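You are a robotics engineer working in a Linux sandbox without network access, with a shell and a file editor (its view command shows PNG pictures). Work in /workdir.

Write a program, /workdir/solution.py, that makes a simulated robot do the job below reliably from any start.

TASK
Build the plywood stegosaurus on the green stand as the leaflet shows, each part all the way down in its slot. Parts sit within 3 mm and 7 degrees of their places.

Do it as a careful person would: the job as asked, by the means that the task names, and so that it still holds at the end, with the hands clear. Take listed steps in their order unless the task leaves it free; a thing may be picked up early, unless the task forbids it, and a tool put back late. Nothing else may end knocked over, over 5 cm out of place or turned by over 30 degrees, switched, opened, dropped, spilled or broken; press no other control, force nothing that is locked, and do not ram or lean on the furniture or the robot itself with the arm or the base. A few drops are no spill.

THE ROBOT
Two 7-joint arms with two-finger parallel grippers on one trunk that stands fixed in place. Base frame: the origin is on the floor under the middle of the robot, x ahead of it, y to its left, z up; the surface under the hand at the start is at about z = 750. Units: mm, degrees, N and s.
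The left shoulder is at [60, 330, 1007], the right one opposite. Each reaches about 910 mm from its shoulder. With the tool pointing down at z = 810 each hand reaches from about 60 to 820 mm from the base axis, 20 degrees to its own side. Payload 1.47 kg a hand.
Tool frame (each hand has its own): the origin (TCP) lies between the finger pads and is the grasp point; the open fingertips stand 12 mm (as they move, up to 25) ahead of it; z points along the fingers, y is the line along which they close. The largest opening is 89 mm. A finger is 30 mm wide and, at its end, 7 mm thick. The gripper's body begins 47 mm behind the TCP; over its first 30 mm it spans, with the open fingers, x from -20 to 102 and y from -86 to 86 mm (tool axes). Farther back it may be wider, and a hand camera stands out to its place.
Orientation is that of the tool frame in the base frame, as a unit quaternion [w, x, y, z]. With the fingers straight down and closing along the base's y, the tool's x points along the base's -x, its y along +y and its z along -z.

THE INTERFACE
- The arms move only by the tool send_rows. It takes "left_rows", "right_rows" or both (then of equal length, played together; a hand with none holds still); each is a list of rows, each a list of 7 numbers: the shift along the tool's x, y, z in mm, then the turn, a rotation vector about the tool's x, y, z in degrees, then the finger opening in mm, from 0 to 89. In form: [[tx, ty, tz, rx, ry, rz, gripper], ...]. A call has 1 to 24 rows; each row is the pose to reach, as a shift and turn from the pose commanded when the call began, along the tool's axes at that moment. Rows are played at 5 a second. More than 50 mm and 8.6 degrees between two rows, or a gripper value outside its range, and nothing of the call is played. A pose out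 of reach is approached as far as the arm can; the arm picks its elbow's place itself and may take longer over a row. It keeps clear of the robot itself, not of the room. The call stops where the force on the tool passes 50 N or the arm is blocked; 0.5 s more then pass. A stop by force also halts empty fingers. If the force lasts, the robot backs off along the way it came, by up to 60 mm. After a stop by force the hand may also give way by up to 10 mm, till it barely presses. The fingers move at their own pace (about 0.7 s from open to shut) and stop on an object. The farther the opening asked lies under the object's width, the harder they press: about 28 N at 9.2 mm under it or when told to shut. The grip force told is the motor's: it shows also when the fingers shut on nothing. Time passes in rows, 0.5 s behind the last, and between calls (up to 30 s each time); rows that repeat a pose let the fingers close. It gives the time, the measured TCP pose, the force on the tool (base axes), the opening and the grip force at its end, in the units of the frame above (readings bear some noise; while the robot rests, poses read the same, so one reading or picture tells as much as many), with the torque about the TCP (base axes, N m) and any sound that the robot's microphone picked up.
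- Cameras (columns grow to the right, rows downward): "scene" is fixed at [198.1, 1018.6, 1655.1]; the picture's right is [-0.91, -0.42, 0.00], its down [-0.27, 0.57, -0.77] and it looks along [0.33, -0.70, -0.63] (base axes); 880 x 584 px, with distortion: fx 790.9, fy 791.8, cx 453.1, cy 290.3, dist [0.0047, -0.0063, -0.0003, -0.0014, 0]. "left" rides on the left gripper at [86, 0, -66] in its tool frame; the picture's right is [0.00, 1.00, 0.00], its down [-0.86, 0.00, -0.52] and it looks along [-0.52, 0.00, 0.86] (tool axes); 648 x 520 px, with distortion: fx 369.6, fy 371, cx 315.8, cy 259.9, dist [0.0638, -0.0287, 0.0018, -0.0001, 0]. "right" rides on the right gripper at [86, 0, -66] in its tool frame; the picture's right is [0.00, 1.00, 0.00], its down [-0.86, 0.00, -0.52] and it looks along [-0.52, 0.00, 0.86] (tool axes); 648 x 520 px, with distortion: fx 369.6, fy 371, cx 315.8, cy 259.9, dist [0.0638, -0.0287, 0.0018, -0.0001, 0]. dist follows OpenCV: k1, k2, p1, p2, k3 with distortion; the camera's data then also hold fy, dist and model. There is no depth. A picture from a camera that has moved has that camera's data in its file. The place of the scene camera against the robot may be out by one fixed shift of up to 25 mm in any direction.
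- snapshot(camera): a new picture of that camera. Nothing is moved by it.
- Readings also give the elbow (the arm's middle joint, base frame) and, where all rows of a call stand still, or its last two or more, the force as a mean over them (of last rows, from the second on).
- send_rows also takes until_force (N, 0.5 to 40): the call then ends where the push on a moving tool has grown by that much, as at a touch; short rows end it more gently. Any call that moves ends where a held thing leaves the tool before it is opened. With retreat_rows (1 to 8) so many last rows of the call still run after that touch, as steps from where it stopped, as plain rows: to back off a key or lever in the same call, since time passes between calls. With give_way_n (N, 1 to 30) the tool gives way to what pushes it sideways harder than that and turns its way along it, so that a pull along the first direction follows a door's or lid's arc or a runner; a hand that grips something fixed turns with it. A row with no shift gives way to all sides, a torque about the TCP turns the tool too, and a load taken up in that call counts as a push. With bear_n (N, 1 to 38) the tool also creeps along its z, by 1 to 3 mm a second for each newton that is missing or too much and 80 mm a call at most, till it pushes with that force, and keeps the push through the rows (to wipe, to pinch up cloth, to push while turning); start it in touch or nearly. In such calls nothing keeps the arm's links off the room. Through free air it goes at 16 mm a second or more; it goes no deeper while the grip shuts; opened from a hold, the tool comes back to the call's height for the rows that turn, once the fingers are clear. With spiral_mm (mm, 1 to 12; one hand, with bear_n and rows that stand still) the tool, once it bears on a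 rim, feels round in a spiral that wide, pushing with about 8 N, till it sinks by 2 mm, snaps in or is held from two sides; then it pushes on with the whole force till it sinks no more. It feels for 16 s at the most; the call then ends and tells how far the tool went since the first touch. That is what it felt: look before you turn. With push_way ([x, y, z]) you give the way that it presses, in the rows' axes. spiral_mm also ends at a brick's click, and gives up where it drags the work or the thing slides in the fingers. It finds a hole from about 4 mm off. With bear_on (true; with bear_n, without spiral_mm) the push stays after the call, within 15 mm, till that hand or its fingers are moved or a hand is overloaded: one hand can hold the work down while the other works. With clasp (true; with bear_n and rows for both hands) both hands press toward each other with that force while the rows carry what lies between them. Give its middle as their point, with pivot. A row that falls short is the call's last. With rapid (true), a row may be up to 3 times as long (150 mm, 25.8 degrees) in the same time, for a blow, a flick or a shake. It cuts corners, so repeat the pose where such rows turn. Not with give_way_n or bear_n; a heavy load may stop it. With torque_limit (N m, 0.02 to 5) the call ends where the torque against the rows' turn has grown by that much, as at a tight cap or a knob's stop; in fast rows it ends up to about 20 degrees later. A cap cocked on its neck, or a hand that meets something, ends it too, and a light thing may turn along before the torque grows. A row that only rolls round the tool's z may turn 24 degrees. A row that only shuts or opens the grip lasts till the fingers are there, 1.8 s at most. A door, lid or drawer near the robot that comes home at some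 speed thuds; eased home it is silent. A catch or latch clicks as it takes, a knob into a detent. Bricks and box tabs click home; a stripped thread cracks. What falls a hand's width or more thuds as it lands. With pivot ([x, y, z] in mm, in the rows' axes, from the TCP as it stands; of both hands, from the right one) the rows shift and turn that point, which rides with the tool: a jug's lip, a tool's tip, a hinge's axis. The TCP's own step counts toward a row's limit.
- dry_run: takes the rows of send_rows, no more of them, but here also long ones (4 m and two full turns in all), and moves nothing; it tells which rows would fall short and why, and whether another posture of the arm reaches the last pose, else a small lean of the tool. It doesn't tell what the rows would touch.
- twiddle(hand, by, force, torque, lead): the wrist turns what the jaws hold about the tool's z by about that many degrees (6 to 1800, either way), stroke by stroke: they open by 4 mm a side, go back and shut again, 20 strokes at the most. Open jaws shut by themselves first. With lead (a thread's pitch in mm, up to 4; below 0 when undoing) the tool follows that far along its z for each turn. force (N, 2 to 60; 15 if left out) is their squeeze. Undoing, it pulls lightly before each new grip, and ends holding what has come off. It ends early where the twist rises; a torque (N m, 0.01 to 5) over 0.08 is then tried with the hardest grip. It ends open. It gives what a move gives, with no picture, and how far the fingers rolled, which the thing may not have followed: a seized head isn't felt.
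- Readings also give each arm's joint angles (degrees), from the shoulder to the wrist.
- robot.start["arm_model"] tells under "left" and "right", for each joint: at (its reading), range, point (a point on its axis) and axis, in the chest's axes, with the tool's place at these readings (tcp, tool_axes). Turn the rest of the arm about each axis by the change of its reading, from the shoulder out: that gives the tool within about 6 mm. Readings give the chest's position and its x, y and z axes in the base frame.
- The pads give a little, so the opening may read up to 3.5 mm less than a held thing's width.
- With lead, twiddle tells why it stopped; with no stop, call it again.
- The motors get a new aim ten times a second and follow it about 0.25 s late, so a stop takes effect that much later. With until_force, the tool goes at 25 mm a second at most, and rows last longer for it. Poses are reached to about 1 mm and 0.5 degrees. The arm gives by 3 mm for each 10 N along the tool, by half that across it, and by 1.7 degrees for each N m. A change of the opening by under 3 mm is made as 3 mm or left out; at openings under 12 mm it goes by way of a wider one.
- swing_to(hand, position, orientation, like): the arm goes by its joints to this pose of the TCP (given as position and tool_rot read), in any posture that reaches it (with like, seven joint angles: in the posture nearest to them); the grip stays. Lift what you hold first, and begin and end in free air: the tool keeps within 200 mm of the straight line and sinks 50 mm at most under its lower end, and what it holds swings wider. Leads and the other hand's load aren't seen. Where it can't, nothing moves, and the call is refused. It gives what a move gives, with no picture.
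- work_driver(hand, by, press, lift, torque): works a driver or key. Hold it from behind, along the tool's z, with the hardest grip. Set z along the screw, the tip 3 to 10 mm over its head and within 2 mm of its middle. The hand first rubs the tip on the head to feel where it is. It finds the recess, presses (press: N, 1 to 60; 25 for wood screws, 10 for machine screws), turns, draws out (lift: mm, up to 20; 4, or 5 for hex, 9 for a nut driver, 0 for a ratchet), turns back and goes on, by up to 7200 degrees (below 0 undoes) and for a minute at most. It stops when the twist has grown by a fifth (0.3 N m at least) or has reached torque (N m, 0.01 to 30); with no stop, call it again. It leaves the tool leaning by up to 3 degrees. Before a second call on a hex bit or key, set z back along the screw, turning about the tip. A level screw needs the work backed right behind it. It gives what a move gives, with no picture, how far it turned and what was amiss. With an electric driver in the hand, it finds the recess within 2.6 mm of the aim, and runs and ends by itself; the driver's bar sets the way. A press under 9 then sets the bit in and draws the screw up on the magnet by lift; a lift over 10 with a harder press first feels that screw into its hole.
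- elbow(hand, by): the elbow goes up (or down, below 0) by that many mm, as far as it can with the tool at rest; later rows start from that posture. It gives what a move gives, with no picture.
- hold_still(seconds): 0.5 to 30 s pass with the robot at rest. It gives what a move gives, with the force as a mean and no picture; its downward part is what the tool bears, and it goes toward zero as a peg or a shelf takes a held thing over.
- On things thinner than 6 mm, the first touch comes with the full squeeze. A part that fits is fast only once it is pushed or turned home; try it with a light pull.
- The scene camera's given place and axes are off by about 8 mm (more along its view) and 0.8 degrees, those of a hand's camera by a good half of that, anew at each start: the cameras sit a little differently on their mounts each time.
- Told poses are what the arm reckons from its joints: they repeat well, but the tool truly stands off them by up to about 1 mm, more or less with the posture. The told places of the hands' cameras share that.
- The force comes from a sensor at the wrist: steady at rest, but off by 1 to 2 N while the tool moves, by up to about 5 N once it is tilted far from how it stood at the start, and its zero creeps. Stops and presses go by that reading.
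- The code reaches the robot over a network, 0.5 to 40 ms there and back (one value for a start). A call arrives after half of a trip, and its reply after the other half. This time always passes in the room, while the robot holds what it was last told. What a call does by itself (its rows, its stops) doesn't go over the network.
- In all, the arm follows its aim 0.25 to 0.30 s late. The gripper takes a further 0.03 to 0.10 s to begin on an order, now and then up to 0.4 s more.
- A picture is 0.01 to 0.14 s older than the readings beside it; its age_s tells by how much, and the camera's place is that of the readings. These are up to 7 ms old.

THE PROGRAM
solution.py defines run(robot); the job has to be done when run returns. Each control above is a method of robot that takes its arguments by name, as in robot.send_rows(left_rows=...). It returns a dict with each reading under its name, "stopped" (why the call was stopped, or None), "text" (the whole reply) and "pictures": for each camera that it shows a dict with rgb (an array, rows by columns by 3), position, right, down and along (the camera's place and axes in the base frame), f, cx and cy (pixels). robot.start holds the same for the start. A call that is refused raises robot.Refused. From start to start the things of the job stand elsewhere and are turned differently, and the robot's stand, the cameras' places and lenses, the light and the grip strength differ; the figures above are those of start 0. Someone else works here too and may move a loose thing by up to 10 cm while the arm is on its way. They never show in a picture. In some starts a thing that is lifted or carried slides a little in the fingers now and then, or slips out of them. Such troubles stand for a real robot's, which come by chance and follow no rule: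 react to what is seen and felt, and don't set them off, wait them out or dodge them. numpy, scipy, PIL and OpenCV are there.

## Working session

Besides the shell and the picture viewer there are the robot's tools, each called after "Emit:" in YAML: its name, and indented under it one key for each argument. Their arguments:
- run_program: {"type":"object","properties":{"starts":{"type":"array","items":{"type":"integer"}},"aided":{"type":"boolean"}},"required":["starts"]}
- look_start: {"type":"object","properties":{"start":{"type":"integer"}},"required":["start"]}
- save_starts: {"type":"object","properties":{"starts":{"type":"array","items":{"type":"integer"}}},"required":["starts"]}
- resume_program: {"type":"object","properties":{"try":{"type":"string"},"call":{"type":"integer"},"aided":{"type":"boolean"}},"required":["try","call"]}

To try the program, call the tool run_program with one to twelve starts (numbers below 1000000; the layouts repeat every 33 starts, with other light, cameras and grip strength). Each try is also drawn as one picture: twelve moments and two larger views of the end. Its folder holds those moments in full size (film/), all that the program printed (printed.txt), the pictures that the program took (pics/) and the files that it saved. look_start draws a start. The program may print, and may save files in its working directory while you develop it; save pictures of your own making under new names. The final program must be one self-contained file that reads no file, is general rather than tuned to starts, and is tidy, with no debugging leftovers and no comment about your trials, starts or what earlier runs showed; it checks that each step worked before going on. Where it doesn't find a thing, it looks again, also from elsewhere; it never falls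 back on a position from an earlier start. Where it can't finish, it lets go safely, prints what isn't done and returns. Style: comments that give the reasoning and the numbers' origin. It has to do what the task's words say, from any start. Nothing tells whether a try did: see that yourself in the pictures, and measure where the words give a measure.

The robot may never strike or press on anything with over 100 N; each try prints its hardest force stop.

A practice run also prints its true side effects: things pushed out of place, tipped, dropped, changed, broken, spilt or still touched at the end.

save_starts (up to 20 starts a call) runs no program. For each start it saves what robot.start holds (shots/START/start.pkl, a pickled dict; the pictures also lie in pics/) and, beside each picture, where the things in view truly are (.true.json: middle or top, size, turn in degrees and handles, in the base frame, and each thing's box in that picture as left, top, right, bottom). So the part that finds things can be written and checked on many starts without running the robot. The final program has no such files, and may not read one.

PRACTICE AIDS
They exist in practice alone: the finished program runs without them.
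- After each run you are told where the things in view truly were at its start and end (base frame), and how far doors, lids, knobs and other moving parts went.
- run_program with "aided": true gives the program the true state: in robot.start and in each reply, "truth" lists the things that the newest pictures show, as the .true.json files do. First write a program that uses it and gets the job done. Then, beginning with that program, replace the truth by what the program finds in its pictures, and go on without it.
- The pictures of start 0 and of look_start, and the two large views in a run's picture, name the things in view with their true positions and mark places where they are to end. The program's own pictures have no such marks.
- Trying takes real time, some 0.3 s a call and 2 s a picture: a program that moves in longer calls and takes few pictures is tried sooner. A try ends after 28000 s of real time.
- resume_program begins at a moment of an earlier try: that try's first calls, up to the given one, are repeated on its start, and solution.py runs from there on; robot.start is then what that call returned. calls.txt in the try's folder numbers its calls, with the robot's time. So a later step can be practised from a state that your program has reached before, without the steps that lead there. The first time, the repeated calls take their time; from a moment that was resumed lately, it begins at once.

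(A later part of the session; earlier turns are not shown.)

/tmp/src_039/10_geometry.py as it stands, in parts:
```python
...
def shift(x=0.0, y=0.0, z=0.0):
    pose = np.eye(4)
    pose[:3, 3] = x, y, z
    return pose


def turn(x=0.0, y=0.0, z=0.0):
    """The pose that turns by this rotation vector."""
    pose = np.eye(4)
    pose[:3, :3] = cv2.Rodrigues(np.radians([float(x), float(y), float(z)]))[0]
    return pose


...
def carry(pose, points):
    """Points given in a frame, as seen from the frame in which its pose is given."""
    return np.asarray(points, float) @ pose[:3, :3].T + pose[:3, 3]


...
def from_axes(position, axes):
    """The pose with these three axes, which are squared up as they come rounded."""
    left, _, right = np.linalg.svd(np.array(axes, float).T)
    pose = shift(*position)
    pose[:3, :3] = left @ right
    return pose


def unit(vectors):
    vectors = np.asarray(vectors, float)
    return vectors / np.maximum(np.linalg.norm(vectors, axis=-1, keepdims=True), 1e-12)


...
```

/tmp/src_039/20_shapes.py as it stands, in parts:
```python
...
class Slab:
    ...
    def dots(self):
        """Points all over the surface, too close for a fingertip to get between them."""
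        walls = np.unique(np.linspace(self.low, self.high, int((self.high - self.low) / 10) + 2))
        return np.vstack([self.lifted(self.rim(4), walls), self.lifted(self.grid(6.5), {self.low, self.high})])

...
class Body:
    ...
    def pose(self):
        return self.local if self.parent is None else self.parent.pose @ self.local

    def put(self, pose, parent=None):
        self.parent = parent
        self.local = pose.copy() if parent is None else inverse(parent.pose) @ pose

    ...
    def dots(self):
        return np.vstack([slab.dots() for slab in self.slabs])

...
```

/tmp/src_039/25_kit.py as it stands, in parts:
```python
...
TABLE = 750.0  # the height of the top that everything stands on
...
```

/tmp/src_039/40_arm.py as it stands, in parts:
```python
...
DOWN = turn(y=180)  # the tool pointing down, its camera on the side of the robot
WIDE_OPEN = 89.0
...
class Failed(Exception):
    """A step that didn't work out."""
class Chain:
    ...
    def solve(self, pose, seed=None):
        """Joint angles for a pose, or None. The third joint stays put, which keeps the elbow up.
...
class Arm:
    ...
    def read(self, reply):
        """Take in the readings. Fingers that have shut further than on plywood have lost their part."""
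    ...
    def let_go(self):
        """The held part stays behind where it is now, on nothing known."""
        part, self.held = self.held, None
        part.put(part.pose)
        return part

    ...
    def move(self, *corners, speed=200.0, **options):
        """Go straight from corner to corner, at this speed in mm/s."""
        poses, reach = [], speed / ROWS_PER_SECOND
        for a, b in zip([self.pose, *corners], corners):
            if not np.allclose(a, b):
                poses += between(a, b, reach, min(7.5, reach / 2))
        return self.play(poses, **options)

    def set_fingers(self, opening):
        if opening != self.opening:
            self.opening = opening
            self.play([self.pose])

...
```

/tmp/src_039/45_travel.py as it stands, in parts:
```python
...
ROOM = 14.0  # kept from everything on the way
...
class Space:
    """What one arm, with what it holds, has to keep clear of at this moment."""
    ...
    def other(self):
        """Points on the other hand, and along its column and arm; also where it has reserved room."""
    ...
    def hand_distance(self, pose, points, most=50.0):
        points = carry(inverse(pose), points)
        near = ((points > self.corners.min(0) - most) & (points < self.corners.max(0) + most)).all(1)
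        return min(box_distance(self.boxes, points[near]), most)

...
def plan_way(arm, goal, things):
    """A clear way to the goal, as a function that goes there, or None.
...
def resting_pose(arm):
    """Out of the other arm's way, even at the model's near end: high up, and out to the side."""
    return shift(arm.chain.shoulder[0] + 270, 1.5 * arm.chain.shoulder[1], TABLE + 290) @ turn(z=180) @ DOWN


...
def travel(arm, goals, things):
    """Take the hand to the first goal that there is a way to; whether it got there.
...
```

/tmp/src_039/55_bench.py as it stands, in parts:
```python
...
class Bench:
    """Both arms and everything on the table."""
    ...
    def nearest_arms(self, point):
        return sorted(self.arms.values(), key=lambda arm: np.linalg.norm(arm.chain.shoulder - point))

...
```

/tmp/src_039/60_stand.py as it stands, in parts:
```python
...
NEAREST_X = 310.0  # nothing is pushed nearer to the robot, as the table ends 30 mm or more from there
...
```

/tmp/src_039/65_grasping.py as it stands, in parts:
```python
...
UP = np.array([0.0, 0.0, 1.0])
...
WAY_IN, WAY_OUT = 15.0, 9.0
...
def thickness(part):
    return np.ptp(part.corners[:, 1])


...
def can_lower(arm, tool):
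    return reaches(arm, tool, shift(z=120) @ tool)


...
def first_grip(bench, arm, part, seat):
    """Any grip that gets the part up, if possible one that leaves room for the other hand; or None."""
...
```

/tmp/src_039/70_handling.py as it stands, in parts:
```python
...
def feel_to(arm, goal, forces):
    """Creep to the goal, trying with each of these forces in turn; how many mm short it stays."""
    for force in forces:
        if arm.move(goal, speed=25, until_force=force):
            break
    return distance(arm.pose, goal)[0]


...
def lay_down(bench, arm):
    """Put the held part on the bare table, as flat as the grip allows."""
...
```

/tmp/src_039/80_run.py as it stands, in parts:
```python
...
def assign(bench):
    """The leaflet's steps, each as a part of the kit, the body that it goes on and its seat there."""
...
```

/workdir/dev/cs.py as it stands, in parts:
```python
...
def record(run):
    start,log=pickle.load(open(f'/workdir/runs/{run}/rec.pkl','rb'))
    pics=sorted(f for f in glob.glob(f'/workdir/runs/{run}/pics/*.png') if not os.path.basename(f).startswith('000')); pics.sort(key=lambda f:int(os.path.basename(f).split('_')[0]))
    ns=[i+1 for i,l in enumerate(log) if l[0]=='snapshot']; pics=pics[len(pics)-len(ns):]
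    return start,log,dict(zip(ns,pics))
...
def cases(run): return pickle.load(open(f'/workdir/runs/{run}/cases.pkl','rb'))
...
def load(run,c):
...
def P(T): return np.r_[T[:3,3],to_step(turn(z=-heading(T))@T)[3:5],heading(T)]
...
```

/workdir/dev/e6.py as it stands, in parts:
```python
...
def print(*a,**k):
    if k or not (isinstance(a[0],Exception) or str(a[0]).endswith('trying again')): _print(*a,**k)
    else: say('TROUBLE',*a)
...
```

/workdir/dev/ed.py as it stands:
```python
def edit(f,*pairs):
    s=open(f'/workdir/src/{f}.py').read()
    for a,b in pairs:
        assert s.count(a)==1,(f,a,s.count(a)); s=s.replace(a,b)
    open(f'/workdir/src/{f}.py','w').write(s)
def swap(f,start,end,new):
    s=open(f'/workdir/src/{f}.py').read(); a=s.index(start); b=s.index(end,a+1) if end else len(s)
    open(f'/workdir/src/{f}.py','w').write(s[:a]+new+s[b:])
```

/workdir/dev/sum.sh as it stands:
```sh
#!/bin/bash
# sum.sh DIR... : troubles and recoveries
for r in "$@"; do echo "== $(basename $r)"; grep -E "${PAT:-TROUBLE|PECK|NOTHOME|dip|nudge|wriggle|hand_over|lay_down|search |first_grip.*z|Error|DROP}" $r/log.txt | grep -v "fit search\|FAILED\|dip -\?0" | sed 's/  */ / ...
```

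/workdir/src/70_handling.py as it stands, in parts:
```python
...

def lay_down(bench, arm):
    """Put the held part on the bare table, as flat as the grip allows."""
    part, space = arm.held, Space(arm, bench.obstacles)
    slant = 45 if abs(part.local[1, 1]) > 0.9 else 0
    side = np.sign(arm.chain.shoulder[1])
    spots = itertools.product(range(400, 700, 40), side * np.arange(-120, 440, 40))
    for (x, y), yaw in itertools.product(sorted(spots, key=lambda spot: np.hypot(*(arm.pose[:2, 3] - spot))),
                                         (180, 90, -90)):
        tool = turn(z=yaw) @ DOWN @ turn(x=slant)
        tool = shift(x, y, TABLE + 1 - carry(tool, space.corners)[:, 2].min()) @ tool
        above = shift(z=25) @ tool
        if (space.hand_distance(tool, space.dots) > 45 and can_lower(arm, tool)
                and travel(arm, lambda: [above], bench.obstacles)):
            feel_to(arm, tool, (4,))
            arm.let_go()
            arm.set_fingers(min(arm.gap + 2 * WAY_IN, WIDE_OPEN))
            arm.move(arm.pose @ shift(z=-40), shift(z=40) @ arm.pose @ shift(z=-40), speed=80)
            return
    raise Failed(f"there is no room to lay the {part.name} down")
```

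Emit:
run_program:
  starts: [1003,13,22,17,30]

```text
start 1003: the program ran to its end; ended at 1923 s after 1324 calls; force stops 0; side effects: none; picture: runs/039_start1003/film.png
truly, at the start (base frame, mm): model stand middle [487.0, 70.0, 760.0], turned -173.0 degrees; hind leg frame middle [698.0, 473.0, 815.0], turned 1.0 degrees; foreleg frame middle [700.0, 393.0, 808.0], turned 1.0 degrees; short rib middle [517.0, 349.0, 787.0], turned 1.0 degrees; small back plate middle [592.0, -253.0, 779.0], turned -85.0 degrees; small back plate middle [648.0, -329.0, 779.0], turned -85.0 degrees; plain rib middle [606.0, 471.0, 790.0], turned 1.0 degrees; long rib middle [699.0, 433.0, 796.0], turned 1.0 degrees; large back plate middle [599.0, -333.0, 784.0], turned -85.0 degrees; large back plate middle [692.0, -245.0, 784.0], turned -85.0 degrees; plain rib middle [701.0, 353.0, 790.0], turned 1.0 degrees; short rib middle [607.0, 431.0, 787.0], turned 1.0 degrees; small back plate middle [642.0, -249.0, 779.0], turned -85.0 degrees; small back plate middle [698.0, -325.0, 779.0], turned -85.0 degrees; wide bone ring middle [516.0, 389.0, 777.0], turned 1.0 degrees; wide bone ring middle [609.0, 351.0, 777.0], turned 1.0 degrees
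truly, at the end (base frame, mm): model stand middle [451.0, 41.0, 760.0], turned -95.0 degrees; hind leg frame middle [459.0, 125.0, 817.0], turned -5.0 degrees; foreleg frame middle [444.0, -43.0, 810.0], turned -5.0 degrees; short rib middle [447.0, -14.0, 851.0], turned -5.0 degrees; small back plate middle [442.0, 98.0, 886.0], turned -95.0 degrees; small back plate middle [470.0, 96.0, 886.0], turned -95.0 degrees; plain rib middle [454.0, 69.0, 856.0], turned -6.0 degrees; long rib middle [452.0, 41.0, 853.0], turned -5.0 degrees; large back plate middle [438.0, 42.0, 894.0], turned -95.0 degrees; large back plate middle [466.0, 40.0, 894.0], turned -96.0 degrees; plain rib middle [449.0, 13.0, 853.0], turned -6.0 degrees; short rib middle [456.0, 97.0, 859.0], turned -5.0 degrees; small back plate middle [433.0, -13.0, 878.0], turned -95.0 degrees; small back plate middle [461.0, -16.0, 878.0], turned -95.0 degrees; wide bone ring middle [461.0, 157.0, 849.0], turned -7.0 degrees; wide bone ring middle [441.0, -73.0, 829.0], turned 175.0 degrees
The stegosaurus is built.
real 2757 cpu 380

start 13: the program ran to its end; ended at 1915 s after 1298 calls; force stops 0; side effects: none; picture: runs/039_start13/film.png
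truly, at the start (base frame, mm): model stand middle [487.0, 70.0, 760.0], turned -173.0 degrees; hind leg frame middle [698.0, 473.0, 815.0], turned 1.0 degrees; foreleg frame middle [700.0, 393.0, 808.0], turned 1.0 degrees; short rib middle [517.0, 349.0, 787.0], turned 1.0 degrees; small back plate middle [592.0, -253.0, 779.0], turned -85.0 degrees; small back plate middle [648.0, -329.0, 779.0], turned -85.0 degrees; plain rib middle [606.0, 471.0, 790.0], turned 1.0 degrees; long rib middle [699.0, 433.0, 796.0], turned 1.0 degrees; large back plate middle [599.0, -333.0, 784.0], turned -85.0 degrees; large back plate middle [692.0, -245.0, 784.0], turned -85.0 degrees; plain rib middle [701.0, 353.0, 790.0], turned 1.0 degrees; short rib middle [607.0, 431.0, 787.0], turned 1.0 degrees; small back plate middle [642.0, -249.0, 779.0], turned -85.0 degrees; small back plate middle [698.0, -325.0, 779.0], turned -85.0 degrees; wide bone ring middle [516.0, 389.0, 777.0], turned 1.0 degrees; wide bone ring middle [609.0, 351.0, 777.0], turned 1.0 degrees
truly, at the end (base frame, mm): model stand middle [451.0, 43.0, 760.0], turned -95.0 degrees; hind leg frame middle [458.0, 127.0, 817.0], turned -5.0 degrees; foreleg frame middle [442.0, -41.0, 810.0], turned -5.0 degrees; short rib middle [445.0, -13.0, 851.0], turned -6.0 degrees; small back plate middle [442.0, 99.0, 886.0], turned -95.0 degrees; small back plate middle [470.0, 97.0, 886.0], turned -95.0 degrees; plain rib middle [453.0, 71.0, 856.0], turned -5.0 degrees; long rib middle [450.0, 43.0, 853.0], turned -5.0 degrees; large back plate middle [437.0, 44.0, 894.0], turned -95.0 degrees; large back plate middle [464.0, 41.0, 894.0], turned -95.0 degrees; plain rib middle [448.0, 15.0, 853.0], turned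 175.0 degrees; short rib middle [456.0, 98.0, 859.0], turned -5.0 degrees; small back plate middle [431.0, -11.0, 878.0], turned -96.0 degrees; small back plate middle [459.0, -15.0, 878.0], turned -97.0 degrees; wide bone ring middle [462.0, 158.0, 849.0], turned -5.0 degrees; wide bone ring middle [440.0, -71.0, 829.0], turned -5.0 degrees
The stegosaurus is built.
real 2646 cpu 389

start 22: the program ran to its end; ended at 2342 s after 1595 calls; force stops 0; side effects: none; picture: runs/039_start22/film.png
truly, at the start (base frame, mm): model stand middle [492.0, 183.0, 760.0], turned 173.0 degrees; hind leg frame middle [728.0, 537.0, 815.0], turned -1.0 degrees; foreleg frame middle [727.0, 457.0, 808.0], turned -1.0 degrees; short rib middle [542.0, 419.0, 787.0], turned -1.0 degrees; small back plate middle [577.0, -176.0, 779.0], turned -111.0 degrees; small back plate middle [595.0, -269.0, 779.0], turned -111.0 degrees; plain rib middle [636.0, 538.0, 790.0], turned -1.0 degrees; long rib middle [727.0, 497.0, 796.0], turned -1.0 degrees; large back plate middle [548.0, -251.0, 784.0], turned -111.0 degrees; large back plate middle [670.0, -212.0, 784.0], turned -111.0 degrees; plain rib middle [726.0, 417.0, 790.0], turned -1.0 degrees; short rib middle [635.0, 498.0, 787.0], turned -1.0 degrees; small back plate middle [624.0, -194.0, 779.0], turned -111.0 degrees; small back plate middle [641.0, -287.0, 779.0], turned -111.0 degrees; wide bone ring middle [543.0, 459.0, 777.0], turned -1.0 degrees; wide bone ring middle [634.0, 418.0, 777.0], turned -1.0 degrees
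truly, at the end (base frame, mm): model stand middle [427.0, 43.0, 760.0], turned -93.0 degrees; hind leg frame middle [432.0, 127.0, 817.0], turned -3.0 degrees; foreleg frame middle [422.0, -41.0, 810.0], turned -3.0 degrees; short rib middle [424.0, -13.0, 851.0], turned -4.0 degrees; small back plate middle [417.0, 99.0, 886.0], turned -92.0 degrees; small back plate middle [445.0, 98.0, 886.0], turned -94.0 degrees; plain rib middle [429.0, 71.0, 856.0], turned -3.0 degrees; long rib middle [427.0, 42.0, 853.0], turned -3.0 degrees; large back plate middle [413.0, 43.0, 894.0], turned -93.0 degrees; large back plate middle [441.0, 42.0, 894.0], turned -93.0 degrees; plain rib middle [426.0, 15.0, 853.0], turned -3.0 degrees; short rib middle [431.0, 99.0, 859.0], turned -3.0 degrees; small back plate middle [410.0, -12.0, 878.0], turned -94.0 degrees; small back plate middle [438.0, -14.0, 878.0], turned -94.0 degrees; wide bone ring middle [434.0, 158.0, 849.0], turned -3.0 degrees; wide bone ring middle [421.0, -71.0, 829.0], turned -3.0 degrees
The stegosaurus is built.
real 3128 cpu 476

start 17: the program ran to its end; ended at 2597 s after 1706 calls; force stops 0; side effects: none; picture: runs/039_start17/film.png
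truly, at the start (base frame, mm): model stand middle [530.0, 22.0, 760.0], turned -142.0 degrees; hind leg frame middle [739.0, 484.0, 815.0], turned 4.0 degrees; foreleg frame middle [744.0, 405.0, 808.0], turned 4.0 degrees; short rib middle [563.0, 353.0, 787.0], turned 4.0 degrees; small back plate middle [600.0, -222.0, 779.0], turned -86.0 degrees; small back plate middle [655.0, -299.0, 779.0], turned -86.0 degrees; plain rib middle [647.0, 479.0, 790.0], turned 4.0 degrees; long rib middle [742.0, 445.0, 796.0], turned 4.0 degrees; large back plate middle [605.0, -302.0, 784.0], turned -86.0 degrees; large back plate middle [700.0, -215.0, 784.0], turned -86.0 degrees; plain rib middle [747.0, 365.0, 790.0], turned 4.0 degrees; short rib middle [650.0, 439.0, 787.0], turned 4.0 degrees; small back plate middle [650.0, -219.0, 779.0], turned -86.0 degrees; small back plate middle [705.0, -295.0, 779.0], turned -86.0 degrees; wide bone ring middle [561.0, 393.0, 777.0], turned 4.0 degrees; wide bone ring middle [655.0, 359.0, 777.0], turned 4.0 degrees
truly, at the end (base frame, mm): model stand middle [436.0, 36.0, 760.0], turned -87.0 degrees; hind leg frame middle [431.0, 120.0, 817.0], turned 3.0 degrees; foreleg frame middle [441.0, -48.0, 810.0], turned 3.0 degrees; short rib middle [439.0, -20.0, 851.0], turned 3.0 degrees; small back plate middle [419.0, 90.0, 886.0], turned -85.0 degrees; small back plate middle [447.0, 93.0, 886.0], turned -86.0 degrees; plain rib middle [434.0, 64.0, 856.0], turned 3.0 degrees; long rib middle [436.0, 36.0, 853.0], turned 3.0 degrees; large back plate middle [421.0, 35.0, 894.0], turned -86.0 degrees; large back plate middle [450.0, 37.0, 894.0], turned -87.0 degrees; plain rib middle [437.0, 8.0, 853.0], turned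 3.0 degrees; short rib middle [433.0, 92.0, 859.0], turned 5.0 degrees; small back plate middle [425.0, -21.0, 878.0], turned -87.0 degrees; small back plate middle [453.0, -20.0, 878.0], turned -87.0 degrees; wide bone ring middle [430.0, 152.0, 849.0], turned 3.0 degrees; wide bone ring middle [442.0, -78.0, 829.0], turned 3.0 degrees
The stegosaurus is built.
real 3367 cpu 532

start 30: the program ran to its end; ended at 1747 s after 1212 calls; force stops 0; side effects: none; picture: runs/039_start30/film.png
truly, at the start (base frame, mm): model stand middle [495.0, 71.0, 760.0], turned 2.0 degrees; hind leg frame middle [731.0, 465.0, 815.0], turned -3.0 degrees; foreleg frame middle [727.0, 385.0, 808.0], turned -3.0 degrees; short rib middle [541.0, 355.0, 787.0], turned -3.0 degrees; small back plate middle [568.0, -246.0, 779.0], turned -100.0 degrees; small back plate middle [604.0, -333.0, 779.0], turned -100.0 degrees; plain rib middle [639.0, 470.0, 790.0], turned -3.0 degrees; long rib middle [729.0, 425.0, 796.0], turned -3.0 degrees; large back plate middle [555.0, -325.0, 784.0], turned -100.0 degrees; large back plate middle [667.0, -263.0, 784.0], turned -100.0 degrees; plain rib middle [725.0, 345.0, 790.0], turned -3.0 degrees; short rib middle [637.0, 430.0, 787.0], turned -3.0 degrees; small back plate middle [618.0, -254.0, 779.0], turned -100.0 degrees; small back plate middle [653.0, -341.0, 779.0], turned -100.0 degrees; wide bone ring middle [543.0, 395.0, 777.0], turned -3.0 degrees; wide bone ring middle [633.0, 350.0, 777.0], turned -3.0 degrees
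truly, at the end (base frame, mm): model stand middle [445.0, 32.0, 760.0], turned -90.0 degrees; hind leg frame middle [446.0, 116.0, 817.0], turned -1.0 degrees; foreleg frame middle [444.0, -52.0, 810.0], turned -1.0 degrees; short rib middle [444.0, -23.0, 851.0], turned -2.0 degrees; small back plate middle [432.0, 88.0, 886.0], turned -89.0 degrees; small back plate middle [460.0, 89.0, 886.0], turned -91.0 degrees; plain rib middle [445.0, 60.0, 856.0], turned 0.0 degrees; long rib middle [445.0, 32.0, 853.0], turned 1.0 degrees; large back plate middle [431.0, 32.0, 894.0], turned -91.0 degrees; large back plate middle [459.0, 32.0, 894.0], turned -88.0 degrees; plain rib middle [444.0, 4.0, 853.0], turned -1.0 degrees; short rib middle [446.0, 88.0, 859.0], turned 1.0 degrees; small back plate middle [430.0, -23.0, 878.0], turned -91.0 degrees; small back plate middle [458.0, -24.0, 878.0], turned -92.0 degrees; wide bone ring middle [447.0, 148.0, 849.0], turned 179.0 degrees; wide bone ring middle [443.0, -82.0, 829.0], turned 0.0 degrees
The stegosaurus is built.
real 2269 cpu 322
```

```bash
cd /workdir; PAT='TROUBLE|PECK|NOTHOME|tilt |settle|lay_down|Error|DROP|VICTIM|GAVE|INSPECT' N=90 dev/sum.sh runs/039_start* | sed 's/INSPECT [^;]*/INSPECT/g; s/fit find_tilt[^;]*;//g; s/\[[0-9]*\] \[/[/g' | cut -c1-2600
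```

```text
== 039_start1003
[159] VICTIM wide ring;[512] DROP stuck wide ring;[516] tilt 0.47;[519] tilt 3.63;[527] tilt 3.27;[532] tilt 0.55;[535] tilt 3.04;[543] tilt 2.66;[548] tilt 0.66;[551] tilt 3.51;[552] PECK wide ring False 3 ['4.6', '2.5', '4.6', '2.6', '4.3', '2.7', '4.7', '2.7', '4.5;[552] NOTHOME [-1 0 28 0 -0 -0];[562] DROP stuck wide ring;[569] tilt 2.79;[577] tilt 2.80;[582] tilt 0.96;[590] tilt 3.18;[595] tilt 0.57;[598] tilt 2.47;[599] PECK wide ring False 5 ['4.7', '2.9', '4.6', '2.6', '4.3', '4.7', '2.5', '4.8', '3.2;[599] NOTHOME [-0 0 27 0 0 0];[606] GAVE UP the wide ring hasn't gone into its place;[606] ! wide ring hasn't gone into its place;[606] !re is no room to lay the wide ring down;[624] [624] [624] INSPECT;[640] DROP miss 1 ax1 wide ring;[650] PECK wide ring True 3 ['3.7', '1.3', '0.7'];[692] DROP miss -2 ax1 wide ring;[696] tilt -0.67;[708] PECK wide ring True 3 ['5.0', '4.1', '4.6', '1.9', '-0.1'];[748] DROP miss 1 ax0 narrow ring;[752] tilt -1.55;[763] PECK narrow ring True 3 ['5.0', '3.4', '2.4', '-0.5'];[813] PECK spike fork True 3 ['3.3', '2.5', '-0.1'];[853] DROP miss -2 ax0 spike fork;[863] tilt -1.52;[874] tilt -0.95;[885] PECK spike fork True 3 ['4.4', '2.6', '-1.0', '3.3', '2.4', '0.7', '3.7', '1.7', '0.;[1045] DROP small plate [ 640 -250 965];[1046] ! small plate slipped out of the fingers;[1275] DROP miss 2 ax0 skull;[1279] tilt 2.09;[1290] PECK skull True 3 ['5.0', '3.1', '2.2', '-0.1'];[1320] [1320] [1320] INSPECT;
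== 039_start13
[159] VICTIM plain rib;[338] DROP stuck plain rib;[353] PECK plain rib False 3 ['8.3', '8.2', '8.3', '8.6', '8.1'];[353] NOTHOME [-1 0 29 0 -0 0 ];[363] DROP stuck plain rib;[378] PECK plain rib False 5 ['8.8', '8.9', '8.8', '19.7', '8.6'];[378] NOTHOME [-0 1 29 0 -0 0];[385] GAVE UP the plain rib hasn't gone into its place;[385] ! plain rib hasn't gone into its place;[385] !re is no room to lay the plain rib down;[401] [401] [401] INSPECT;[601] PECK wide ring True 3 ['3.9', '1.9', '-0.0'];[643] DROP miss -1 ax0 wide ring;[647] tilt -1.21;[652] tilt -2.30;[663] PECK wide ring True 3 ['5.7', '4.8', '4.1', '2.0', '0.0'];[703] DROP miss -1 ax1 narrow ring;[707] tilt -0.46;[710] tilt -3.30;[715] tilt -1.51;[729] PECK narrow ring True 3 ['4.7', '1.6', '3.5', '13.4', '2.6', '3.0', '-0.7'];[779] PECK spike fork True 3 ['3.9', '2.3', '0.1'];[829] PECK spike fork True 3 ['3.4', '2.5', '-0.2'];[942] DROP small plate [485 -44 966];[943] ! small plate slipped out of the fingers;[1219] DROP miss -2 ax1 skull;[1223] tilt 1.59;[1228] tilt 2.21;[1233] tilt 1.91;[1238] tilt 2.36;[1243] tilt 2.17;[1244] PECK skull False 3 ['5.0', '4.0', '5.3', '4.2', '4.1'];[1244] NOTHOME [-0 -0 18 0 0 0];[1264] PECK skull True 5 ['3.7', '1.3', '0.7'];[1294] [1294] [1294] INSPECT;
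== 039_start17
[155] VICTIM spike fork;[257] PECK backbone True 3 ['4.6', '4.9', '-0.8'];[518] DROP miss -1 ax0 wide ring;[528] PECK wide ring True 3 ['4.0', '2.5', '0.4'];[556] DROP wide ring [429 150 964];[557] ! wide ring slipped out of the fingers;[734] PECK wide ring True 3 ['4.3', '2.3', '0.1'];[787] PECK narrow ring True 3 ['2.7', '3.1', '-0.6'];[827] DROP stuck spike fork;[827] DROP miss -1 ax1 spike fork;[837] tilt -1.61;[842] tilt -0.37;[845] tilt -1.75;[853] tilt -1.95;[858] tilt -6.87;[859] PECK spike fork False 3 ['6.2', '4.3', '2.2', '3.8', '2.0', '4.5', '1.9', '4.9'];[859] NOTHOME [-0 -0 29 -0 -0 -0];[869] DROP stuck spike fork;[876] tilt -1.13;[884] tilt -1.21;[892] tilt -1.52;[900] tilt -1.61;[905] tilt -6.80;[906] PECK spike fork False 5 ['4.1', '2.3', '4.2', '2.6', '4.1', '2.2', '4.2', '2.0', '4.;[906] NOTHOME [-1 -0 29 -0 0 0];[913] GAVE UP the spike fork hasn't gone into its place;[913] ! spike fork hasn't gone into its place;[918] lay_down ;[936] [936] [936] INSPECT;[1022] PECK spike fork True 3 ['4.1', '1.5', '0.9'];[1075] PECK spike fork True 3 ['4.1', '2.2', '0.3'];[1101] DROP large plate [561 -77 971];[1102] ! large plate slipped out of the fingers;[1447] DROP skull [ 486 -183 957];[1448] ! skull slipped out of the fingers;[1588] lay_down ;[1588] ! skull can't be handed over as it is held;[1673] PECK skull True 3 ['3.4', '1.7', '0.4'];[1702] [1702] [1702] INSPECT;
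== 039_start22
[164] DROP hind leg [ 584 360 1012];[165] ! hind leg slipped out of the fingers;[201] ! hind leg slipped out of the fingers;[249] VICTIM skull;[254] PECK hind leg True 3 ['3.1', '-0.7'];[303] PECK foreleg True 3 ['3.0', '0.0'];[622] PECK wide ring True 3 ['4.3', '2.5', '-0.8'];[650] ! wide ring slipped out of the fingers;[732] DROP miss -2 ax1 wide ring;[736] tilt -0.50;[739] tilt -2.68;[744] tilt -0.68;[747] tilt -2.90;[755] tilt -2.52;[760] tilt -0.58;[763] tilt -2.62;[768] tilt -0.59;[771] tilt -2.84;[772] PECK wide ring False 3 ['5.1', '3.4', '5.0', '3.5', '5.1', '3.8', '5.0', '3.9', '5.3;[772] NOTHOME [-1 0 27 -0 0 0];[792] PECK wide ring True 5 ['3.5', '2.6', '-1.2'];[835] DROP miss -2 ax1 narrow ring;[839] tilt -0.88;[844] tilt -0.67;[847] tilt -3.13;[852] tilt -1.74;[863] PECK narrow ring True 3 ['4.3', '4.4', '2.3', '3.3', '4.4', '2.1', '-0.1'];[913] PECK spike fork True 3 ['3.9', '1.7', '0.7'];[953] DROP miss -2 ax0 spike fork;[963] tilt -1.69;[971] tilt -0.36;[974] tilt -1.37;[985] PECK spike fork True 3 ['4.2', '2.4', '-0.7', '3.6', '2.1', '-0.0', '3.9', '2.3', '-;[1145] ! small plate slipped out of the fingers;[1379] DROP stuck skull;[1379] DROP miss -2 ax1 skull;[1383] tilt 2.22;[1388] tilt 1.89;[1393] tilt 2.55;[1398] tilt 2.90;[1403] tilt 2.69;[1404] PECK skull False 3 ['5.2', '5.3', '4.4', '4.1', '4.4'];[1404] NOTHOME [-0 -0 18 -0 0 -0];[1414] DROP stuck skull;[1418] tilt 2.61;[1423] tilt 2.81;[1428] tilt 2.73;[1433] tilt 1.73;[1438] tilt 2.70;[1439] PECK skull False 5 ['4.7', '4.6', '4.3', '5.5', '4.5'];[1439] NOTHOME [-1 -0 17 0 0 0];[1446] GAVE UP the skull hasn't gone into its place;[1446] ! skull hasn't gone into its place;[1451] lay_down ;[1476] [1476] [1476] INSPECT;[1562] PECK skull True 3 ['4.4', '1.7', '-0.5'];[1591] [1591] [1591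] INSPECT;
== 039_start30
[193] VICTIM spike fork;[547] DROP miss -1 ax1 wide ring;[551] tilt 0.41;[554] tilt 3.87;[559] tilt 1.25;[573] PECK wide ring True 3 ['5.3', '3.5', '4.5', '14.2', '3.6', '3.1', '-0.2'];[601] DROP wide ring [529 360 965 ];[602] ! wide ring slipped out of the fingers;[695] PECK wide ring True 3 ['4.1', '2.4', '-1.0'];[738] DROP miss -1 ax0 narrow ring;[748] PECK narrow ring True 3 ['3.6', '2.9', '-0.2'];[788] DROP stuck spike fork;[788] DROP miss -2 ax0 spike fork;[798] PECK spike fork True 3 ['4.2', '1.9', '-0.3'];[848] PECK spike fork True 3 ['4.4', '2.3', '-0.1'];[1178] PECK skull True 3 ['3.9', '1.8', '0.6'];[1208] [1208] [1208] INSPECT;
```

```bash
cd /workdir && export OMP_NUM_THREADS=1; cat > /tmp/c11.py <<'E'
exec(open('/workdir/dev/cs.py').read())
for run,n in (('039_start1003',606),('039_start13',385)):
    c=[c for c in cases(run) if c['n']<=n][-1]; b,views,A=load(run,c); rep=record(run)[1][n-1][2]
    arm=[a for a in b.arms.values() if a.held][0]; arm.held.parent=arm.tool
    for a in b.arms.values(): a.read(rep)
    part,space=arm.held,Space(arm,b.obstacles); print(run,arm.side,part.name,arm.pose[:3,3],arm.other.pose[:3,3],[ (r.name,P(r.pose)[[0,1,5]]) for r in b.found])
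    side=np.sign(arm.chain.shoulder[1]); res=[]
    for x,y,yaw,slant in itertools.product(range(360,760,40),np.arange(-440,640,40),(180,90,-90,0),(45,-45)):
        tool=turn(z=yaw)@DOWN@turn(x=slant); tool=shift(x,y,TABLE+1-carry(tool,space.corners)[:,2].min())@tool
        d=space.hand_distance(tool,space.dots)
        if d>30 and can_lower(arm,tool): res.append((x,int(y),yaw,slant,int(d)))
    print(len(res),[r for r in res if r[4]>45 and r[0]>=400][:60])
E
python3 /tmp/c11.py; grep -n "NEAREST_X\|TABLE_EDGE" src/* | head; sed -n '/^def travel/,/^def /p' src/45_travel.py; sed -n '/^def can_lower/,/^def /p' src/65_grasping.py; sed -n '/^class Space/,/^def /p' src/45_travel.py
```

```text
039_start1003 left wide ring [460.1 -73.8 945.5] [ 393.4 -178.8  962.1] [('stand', array([451.04,  41.54, -95.05])), ('bone rack', array([607.32, 412.41,   1.62])), ('plate rack', array([ 626.83, -290.61,  -85.05])), ('holder', array([696.28,  20.62, -81.86])), ('skull', array([ 510.16, -266.57,  129.61]))]
169 [(400, -440, 180, -45, 50), (400, -440, 0, 45, 50), (400, -400, 180, -45, 50), (400, -360, 90, 45, 50), (400, -320, 90, 45, 50), (400, -280, 90, 45, 49), (400, -240, 90, 45, 49), (400, -240, -90, -45, 49), (400, -200, 90, 45, 50), (400, -200, -90, -45, 49), (400, 480, 180, -45, 50), (400, 520, 180, -45, 50), (400, 520, 90, 45, 50), (400, 560, 180, -45, 50), (400, 560, 90, 45, 50), (400, 560, -90, -45, 50), (400, 560, 0, 45, 50), (400, 600, 180, 45, 50), (400, 600, 180, -45, 50), (400, 600, 90, 45, 50), (400, 600, -90, 45, 50), (400, 600, -90, -45, 50), (400, 600, 0, 45, 50), (400, 600, 0, -45, 50), (440, 560, 180, -45, 50), (440, 560, 90, 45, 50), (440, 600, 180, -45, 50), (440, 600, 90, 45, 50), (440, 600, -90, 45, 50), (440, 600, -90, -45, 50), (440, 600, 0, 45, 50), (480, 560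, 90, 45, 50), (480, 600, 180, -45, 50), (480, 600, 90, 45, 50), (480, 600, -90, 45, 50), (480, 600, -90, -45, 50), (480, 600, 0, 45, 50), (520, 600, 180, -45, 50), (520, 600, -90, -45, 50), (520, 600, 0, 45, 50), (560, 600, 180, -45, 50), (560, 600, -90, -45, 50), (560, 600, 0, 45, 50), (600, 200, 180, -45, 49), (600, 600, 180, -45, 50), (600, 600, -90, -45, 50), (600, 600, 0, 45, 50), (640, 200, 180, -45, 46), (640, 600, -90, -45, 50), (680, 600, -90, -45, 50), (720, 600, -90, -45, 50)]
039_start13 left plain rib [468.5  12.3 966.9] [399.  -90.4 979.5] [('stand', array([450.25,  43.25, -95.31])), ('bone rack', array([607.07, 410.21,   1.12])), ('plate rack', array([ 625.26, -291.4 ,  -85.22])), ('holder', array([695.03,  19.49, -81.93])), ('skull', array([ 508.64, -267.67,  129.42]))]
150 [(400, -440, 180, -45, 50), (400, -440, 0, 45, 50), (400, -400, 180, -45, 50), (400, -400, 0, 45, 50), (400, -360, 180, -45, 50), (400, -360, 90, 45, 50), (400, -320, 180, -45, 47), (400, -200, 90, 45, 50), (400, 480, 180, -45, 50), (400, 520, 180, -45, 50), (400, 520, 0, -45, 48), (400, 560, 180, -45, 50), (400, 560, 90, 45, 50), (400, 560, -90, 45, 50), (400, 560, 0, -45, 50), (400, 600, 180, 45, 50), (400, 600, 180, -45, 50), (400, 600, 90, 45, 50), (400, 600, -90, 45, 50), (400, 600, -90, -45, 50), (400, 600, 0, 45, 50), (400, 600, 0, -45, 50), (440, -400, 180, -45, 48), (440, -400, 0, 45, 50), (440, 560, 90, 45, 50), (440, 560, -90, 45, 50), (440, 600, 180, -45, 50), (440, 600, 90, 45, 50), (440, 600, -90, 45, 50), (440, 600, -90, -45, 50), (440, 600, 0, 45, 50), (480, 560, 90, 45, 50), (480, 600, 180, -45, 50), (480, 600, 90, 45, 50), (480, 600, -90, 45, 50), (480, 600, -90, -45, 50), (480, 600, 0, 45, 50), (520, 600, 180, -45, 50), (520, 600, -90, -45, 50), (520, 600, 0, 45, 50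), (560, 600, 180, -45, 50), (560, 600, -90, -45, 50), (560, 600, 0, 45, 50), (600, 600, -90, -45, 50), (640, 600, -90, -45, 50), (680, 600, -90, -45, 50), (720, 600, 180, 45, 47), (720, 600, -90, -45, 50)]
src/60_stand.py:9:NEAREST_X = 310.0  # nothing is pushed nearer to the robot, as the table ends 30 mm or more from there
src/60_stand.py:71:        rooms = np.array([(stand_room(at, dots) - 10, carry(at, rim)[:, 0].min() - NEAREST_X) for at in way])
src/70_handling.py:74:        if end[0] > NEAREST_X + 30:
def travel(arm, goals, things):
    """Take the hand to the first goal that there is a way to; whether it got there.

    goals is a function, as the choice changes once an arm has gone to rest to make room.
    An arm that has reserved room is at work and stays.
    """
    for resting in (None, arm.other, arm, arm.other):
        if resting and (resting.reserved or not go_to_rest(resting, things)):
            continue
        ways = (plan_way(arm, goal, things) for goal in itertools.islice(goals(), 5))
        way = next(filter(None, ways), None)
        if way and (way() or arm.stopped):
            return not arm.stopped
    return False
def can_lower(arm, tool):
    return reaches(arm, tool, shift(z=120) @ tool)


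def ways_round(part, pose, seat):
class Space:
    """What one arm, with what it holds, has to keep clear of at this moment."""

    def __init__(self, arm, things):
        self.arm, self.boxes = arm, hand_boxes(arm.gap)
        self.dots = np.vstack([np.zeros((0, 3))] + [carry(body.pose, body.dots)
                                                    for body in things if body is not arm.held])
        if arm.held:
            inside = carry(arm.held.local, arm.held.corners)
            self.boxes = np.vstack([self.boxes, np.c_[inside.min(0), inside.max(0)].ravel()])
        self.corners = box_corners(self.boxes)

    def opened(self, gap):
        """The same space for an empty hand that is open this far."""
        space = copy.copy(self)
        space.boxes = hand_boxes(gap)
        space.corners = box_corners(space.boxes)
        return space

    def around(self, point):
        """Forget what a hand at this point can't touch, which makes checks faster."""
        self.dots = self.dots[np.linalg.norm(self.dots - point, axis=1) < 230]
        return self

    def other(self):
        """Points on the other hand, and along its column and arm; also where it has reserved room."""
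        other = self.arm.other
        stations, dots = other.reserved or [(other.pose, other.joints)], hand_dots(round(other.gap))[::9]
        if other.held:
            dots = np.vstack([dots, carry(other.held.local, other.held.dots[::3])])
        column = other.chain.shoulder + list(itertools.product((-35, 35), (-35, 35), (30, -60, -150)))
        return (np.vstack([carry(pose, dots) for pose, _ in stations]),
                np.vstack([column] + [link_points(other.chain, joints) for _, joints in stations]))

    def apart(self):
        """The room to keep from the other arm; one that already stands closer may still leave."""
        return min(ROOM_BETWEEN_HANDS, self.to_arms(self.arm.pose, self.arm.joints) - 2)

    def hand_distance(self, pose, points, most=50.0):
        points = carry(inverse(pose), points)
        near = ((points > self.corners.min(0) - most) & (points < self.corners.max(0) + most)).all(1)
        return min(box_distance(self.boxes, points[near]), most)

    def to_things(self, pose, most=30.0):
        """The room between the hand and the table or anything on it, if it is less than most."""
        return min(self.hand_distance(pose, self.dots, most), carry(pose, self.corners)[:, 2].min() - TABLE)

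    def to_arms(self, pose, joints):
        """The room between the two arms, and between this one's links and what is on the table."""
        (dots, other_links), links = self.other, link_points(self.arm.chain, joints)
        lowest = links[:, 2].min() - LINK_RADIUS
        crowd = np.vstack([self.dots[self.dots[:, 2] > lowest - 50], dots])
        return min(lowest - TABLE, cdist(links, crowd).min() - LINK_RADIUS,
                   cdist(links, other_links).min() - 2 * LINK_RADIUS, self.hand_distance(pose, dots),
                   self.hand_distance(pose, other_links, 50 + LINK_RADIUS) - LINK_RADIUS)

    def fits(self, pose, joints, room=ROOM):
        return joints is not None and self.to_things(pose) > room and self.to_arms(pose, joints) > self.apart

    def follow(self, start, joints, goal, room=ROOM):
        """The joint angles at the end of a straight move, or None if it can't be made."""
        for pose in between(start, goal, 20, 8):
            joints = None if joints is None else self.arm.chain.solve(pose, joints)
            if not self.fits(pose, joints, room):
                return None
        return joints

    def sweep(self, first, last):
        """Whether a swing by the joints is clear; it is given more room than a straight move."""
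        count = int(np.abs(last - first).max() / 3) + 2
        return all(self.fits(self.arm.chain.forward(joints)[0], joints, ROOM + 10)
                   for joints in np.linspace(first, last, count))


def raised(arm, pose, height, least_pull=0.0):
```

```bash
cd /workdir && export OMP_NUM_THREADS=1; cat > /tmp/e6.py <<'E'
exec(open('/workdir/dev/ed.py').read())
swap('70_handling','def lay_down(',None,'''def lay_down(bench, arm):
    """Put the held part on the bare table, as flat as the grip allows and with room to take it again."""
    part, space = arm.held, Space(arm, bench.obstacles)
    slants = (45, -45) if abs(part.local[1, 1]) > 0.9 else (0,)
    side, overhead = np.sign(arm.chain.shoulder[1]), KDTree(space.dots[:, :2]).query
    spots = sorted(itertools.product(range(400, 700, 30), side * np.arange(-120, 440, 30)),
                   key=lambda spot: np.hypot(*(arm.pose[:2, 3] - spot)))
    for room, (x, y), yaw, slant in itertools.product((50, 30, 15), spots, (180, 90, -90), slants):
        tool = turn(z=yaw) @ DOWN @ turn(x=slant)
        tool = shift(x, y, TABLE + 1 - carry(tool, space.corners)[:, 2].min()) @ tool
        above, back = shift(z=25) @ tool, tool @ shift(z=-40)
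        if (overhead(carry(tool @ part.local, part.dots[::7])[:, :2])[0].min() > room
                and min(space.hand_distance(pose, space.dots) for pose in (tool, back)) > ROOM + 10
                and can_lower(arm, tool) and travel(arm, lambda: [above], bench.obstacles)):
            feel_to(arm, tool, (4,))
            arm.let_go()
            arm.set_fingers(min(arm.gap + 2 * WAY_IN, WIDE_OPEN))
            arm.move(back, shift(z=40) @ back, speed=80)
            return
    raise Failed(f"there is no room to lay the {part.name} down")
''')
E
python3 /tmp/e6.py; grep -n "^ROOM\|^WAY_IN\|^WAY_OUT" src/*; cat > /tmp/c12.py <<'E'
exec(open('/workdir/dev/cs.py').read())
import time
class Stop(Exception): pass
G_=lay_down.__globals__
def tr(arm,goals,things):
    g=goals()[0]; N[0]+=1
    if plan_way(arm,g,things): raise Stop(g)
    return False
G_['travel']=tr
for run in sys.argv[1:]:
    seen=set(); out=[]
    for c in cases(run):
        if c['who']!='fit_held': continue
        held=[(s,v[3]) for s,v in c['arms'].items() if v[3]][0]
        if held in seen or held[1][1]%2 and held[1][1]>3: continue
        seen.add(held); b,views,A=load(run,c); arm=b.arms[held[0]]; arm.held.parent=arm.tool; o=arm.other; o.pose=resting_pose(o); o.joints=o.chain.solve(o.pose); N=[0]; t=time.process_time()
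        try: lay_down(b,arm)
        except Stop as s:
            g=s.args[0]; room=KDTree(Space(arm,b.obstacles).dots[:,:2]).query(carry(shift(z=-25)@g@arm.held.local,arm.held.dots)[:,:2])[0].min()
            out.append('%s %s(%d,%d)r%d n%d %.0fs'%(arm.side[0],arm.held.name,*g[:2,3],room,N[0],time.process_time()-t))
        except Failed as e: out.append('!!!%s %s n%d %.0fs'%(arm.side,arm.held.name,N[0],time.process_time()-t))
    print(run,'; '.join(out),flush=True)
E
(python3 /tmp/c12.py 039_start13 039_start22 032_start21 032_start25 > /tmp/c6a.txt 2>&1 &); python3 /tmp/c12.py 039_start17 039_start30 032_start28 034_start7; sleep 10; cat /tmp/c6a.txt
```

```text
src/45_travel.py:8:ROOM = 14.0  # kept from everything on the way
src/45_travel.py:9:ROOM_BETWEEN_HANDS = 25.0  # more, as the arms' model is good to only 6 mm each
src/65_grasping.py:10:WAY_IN, WAY_OUT = 15.0, 9.0
039_start17 l backbone(430,300)r62 n1 1s; l long rib(550,60)r50 n1 0s; l plain rib(610,0)r68 n1 0s; l plain rib(610,90)r75 n1 0s; l short rib(610,-30)r68 n1 0s; l wide ring(580,-90)r51 n1 0s; l wide ring(670,240)r58 n1 0s; r wide ring(580,120)r54 n1 0s; l narrow ring(520,210)r54 n1 0s; l spike fork(520,240)r52 n1 0s; r spike fork(580,120)r67 n1 0s; l large plate(610,90)r62 n1 0s; r large plate(580,30)r67 n1 0s; r small plate(550,-90)r46 n1 0s; r small plate(580,90)r73 n1 0s
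039_start30 l backbone(430,270)r70 n1 0s; l long rib(610,-90)r61 n1 0s; l plain rib(610,-90)r63 n1 0s; l plain rib(580,180)r48 n1 0s; l short rib(610,-60)r49 n1 0s; l wide ring(580,-120)r50 n1 0s; l wide ring(610,240)r59 n1 0s; r wide ring(610,-90)r52 n1 0s; l narrow ring(550,240)r64 n1 0s; l spike fork(550,210)r48 n1 0s; r large plate(580,30)r53 n1 0s; r small plate(580,-30)r58 n1 0s; r small plate(580,90)r55 n1 0s
032_start28 l backbone(430,240)r64 n1 0s; l long rib(580,30)r67 n1 0s; l plain rib(580,0)r45 n1 0s; l plain rib(610,30)r67 n1 0s; l short rib(610,0)r54 n1 0s; l wide ring(610,60)r75 n1 1s; l wide ring(520,210)r54 n1 0s; l narrow ring(520,180)r49 n1 0s; l spike fork(520,210)r45 n1 0s; r large plate(580,0)r68 n1 0s; r small plate(580,-30)r66 n1 0s; r small plate(580,60)r67 n1 0s
034_start7 l backbone(550,60)r57 n1 0s; l long rib(580,60)r59 n1 0s; l plain rib(580,30)r62 n1 0s; l plain rib(580,90)r61 n1 0s; l short rib(580,0)r65 n1 0s; l wide ring(580,-30)r71 n1 0s; l wide ring(550,240)r57 n3 1s; r wide ring(580,120)r68 n1 0s; l narrow ring(520,240)r54 n1 0s; l spike fork(520,240)r48 n1 0s; r large plate(550,60)r56 n1 0s; r small plate(550,0)r60 n1 0s; r small plate(550,120)r59 n1 0s
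039_start13 l backbone(400,390)r66 n1 1s; l long rib(610,0)r48 n1 0s; l plain rib(610,-30)r54 n1 0s; l plain rib(610,-30)r54 n1 0s; l short rib(610,-30)r57 n1 0s; l wide ring(580,-90)r52 n1 0s; l wide ring(550,210)r49 n1 0s; l narrow ring(550,210)r49 n1 0s; l spike fork(550,240)r48 n1 0s; r large plate(580,30)r50 n1 0s; r small plate(580,0)r55 n1 0s; r small plate(580,90)r47 n1 0s
039_start22 l backbone(430,270)r65 n1 0s; l long rib(550,30)r52 n1 0s; l plain rib(580,0)r52 n1 0s; l plain rib(580,30)r50 n1 0s; l short rib(580,0)r53 n1 0s; l wide ring(580,-30)r56 n1 0s; l wide ring(520,330)r50 n1 0s; r wide ring(580,120)r51 n1 0s; l narrow ring(520,210)r50 n1 0s; l spike fork(520,240)r47 n1 0s; r large plate(580,30)r52 n1 0s; r small plate(580,-60)r52 n1 0s; l small plate(550,-30)r59 n1 0s; r small plate(580,90)r52 n1 0s
032_start21 l backbone(460,270)r53 n1 0s; l long rib(580,30)r66 n1 0s; l plain rib(610,0)r60 n1 0s; l plain rib(610,30)r59 n1 0s; l short rib(610,-30)r62 n1 0s; l wide ring(610,-90)r69 n1 0s; l wide ring(550,180)r51 n1 0s; l narrow ring(550,180)r54 n1 0s; l spike fork(550,210)r54 n1 0s; r large plate(580,30)r54 n1 0s; r small plate(580,-30)r58 n1 0s; r small plate(580,60)r56 n1 0s
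032_start25 l backbone(430,270)r68 n1 0s; l long rib(550,210)r52 n1 0s; l plain rib(550,210)r54 n1 0s; l plain rib(550,210)r54 n1 0s; l short rib(580,150)r50 n1 0s; l wide ring(580,60)r50 n1 0s; r wide ring(550,-60)r54 n1 0s; l wide ring(520,210)r50 n1 0s; l narrow ring(520,210)r53 n1 0s; l spike fork(520,240)r50 n1 0s; r large plate(580,30)r49 n1 0s; r small plate(580,-90)r52 n1 0s; l small plate(580,-30)r51 n1 0s; r small plate(580,90)r54 n1 0s
```

```bash
cd /workdir && export OMP_NUM_THREADS=1; cat > /tmp/e7.py <<'E'
exec(open('/workdir/dev/ed.py').read())
edit('70_handling',("product((50, 30, 15), spots","product((85, 60, 40, 15), spots"),
("""        above, back = shift(z=25) @ tool, tool @ shift(z=-40)
        if (overhead(carry(tool @ part.local, part.dots[::7])[:, :2])[0].min() > room
""","""        above, back, dots = shift(z=25) @ tool, tool @ shift(z=-40), carry(tool @ part.local, part.dots[::7])
        if (overhead(dots[:, :2])[0].min() > room and dots[:, 0].min() > NEAREST_X
"""))
E
python3 /tmp/e7.py; python3 - <<'E'
s=open('/tmp/c12.py').read()
s=s.replace("            out.append('%s %s(%d,%d)r%d n%d %.0fs'%(arm.side[0],arm.held.name,*g[:2,3],room,N[0],time.process_time()-t))",
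"""            dt=time.process_time()-t; p=arm.held; pose=shift(z=-25)@g@p.local; up=pose[:3,2]; flat=unit(up*(1,1,0)); n=np.sign(pose[2,1])*UP
            if abs(p.local[1,1])>.9:
                pose=from_axes(pose[:3,3],[np.cross(n,flat),n,flat]); pose[2,3]=TABLE+thickness(p)/2; arm.let_go(); p.put(pose); b.found.append(p)
                class R: start=record(run)[0]
                b0=Bench(R); st=[s for s in assign(b0) if b0.parts.index(s[0])==b.parts.index(p)][0]; seat=(b.stand if st[1] is b0.stand else b.parts[b0.parts.index(st[1])]).pose@st[2]
                ok=any(first_grip(b,a,p,seat) for a in b.nearest_arms(p.middle))
            else: ok='rim'
            out.append('%s %s(%d,%d)r%d %.0fs %s'%(arm.side[0],p.name,*g[:2,3],room,dt,ok))""")
open('/tmp/c12.py','w').write(s)
E
(python3 /tmp/c12.py 039_start13 039_start22 032_start21 > /tmp/c6a.txt 2>&1 &); python3 /tmp/c12.py 039_start17 039_start30 032_start28; sleep 20; cat /tmp/c6a.txt
```

```text
039_start17 l backbone(400,390)r96 1s True; l long rib(400,360)r103 0s True; l plain rib(400,390)r94 0s True; l plain rib(400,390)r94 0s True; l short rib(610,210)r82 0s True; l wide ring(610,120)r85 0s True; l wide ring(610,240)r89 0s True; r wide ring(400,-240)r91 0s True; l narrow ring(580,210)r89 0s True; l spike fork(580,210)r84 0s True; r spike fork(430,-240)r87 0s True; l large plate(580,210)r85 0s rim; r large plate(400,-210)r84 0s True; r small plate(400,-210)r89 0s True; r small plate(400,-210)r89 0s True
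039_start30 l backbone(400,420)r101 0s True; l long rib(400,390)r88 0s True; l plain rib(400,390)r90 0s True; l plain rib(400,390)r90 0s True; l short rib(400,360)r82 0s True; l wide ring(400,360)r94 0s True; l wide ring(580,240)r69 0s rim; r wide ring(400,-420)r102 0s True; l narrow ring(400,360)r98 0s True; l spike fork(400,360)r95 0s True; r large plate(400,-420)r94 0s True; r small plate(400,-270)r86 0s True; r small plate(400,-270)r86 0s True
032_start28 l backbone(430,390)r87 0s True; l long rib(580,150)r88 0s True; l plain rib(580,150)r90 0s True; l plain rib(610,180)r92 0s True; l short rib(610,180)r93 0s True; l wide ring(610,150)r86 0s True; l wide ring(550,210)r84 0s True; l narrow ring(550,240)r86 0s True; l spike fork(550,210)r84 0s True; r large plate(610,120)r87 0s True; r small plate(400,-240)r89 0s True; r small plate(610,90)r88 0s True
039_start13 l backbone(400,390)r66 1s True; l long rib(610,-90)r61 0s True; l plain rib(610,-90)r63 0s True; l plain rib(610,-90)r63 0s True; l short rib(610,-60)r61 0s True; l wide ring(640,240)r86 0s True; l wide ring(580,240)r60 0s True; l narrow ring(670,240)r84 0s True; l spike fork(580,210)r64 0s True; r large plate(400,-330)r95 0s True; r small plate(400,-210)r89 0s True; r small plate(400,-210)r89 0s True
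039_start22 l backbone(400,420)r88 0s True; l long rib(400,360)r95 0s True; l plain rib(400,390)r93 0s True; l plain rib(400,390)r91 0s True; l short rib(580,270)r89 0s True; l wide ring(580,270)r99 0s True; l wide ring(550,270)r89 0s rim; r wide ring(400,-330)r95 0s True; l narrow ring(550,270)r82 0s True; l spike fork(550,270)r83 0s True; r large plate(400,-330)r89 0s True; r small plate(490,-390)r89 0s rim; l small plate(550,270)r95 0s True; r small plate(400,-330)r94 0s True
032_start21 l backbone(400,360)r80 0s True; l long rib(400,330)r105 0s True; l plain rib(400,360)r94 0s True; l plain rib(400,360)r94 0s True; l short rib(400,360)r99 0s True; l wide ring(610,180)r87 0s True; l wide ring(580,210)r84 0s True; l narrow ring(580,210)r91 0s True; l spike fork(580,210)r84 0s True; r large plate(400,-240)r90 0s True; r small plate(400,-240)r95 0s True; r small plate(400,-240)r95 0s True
```

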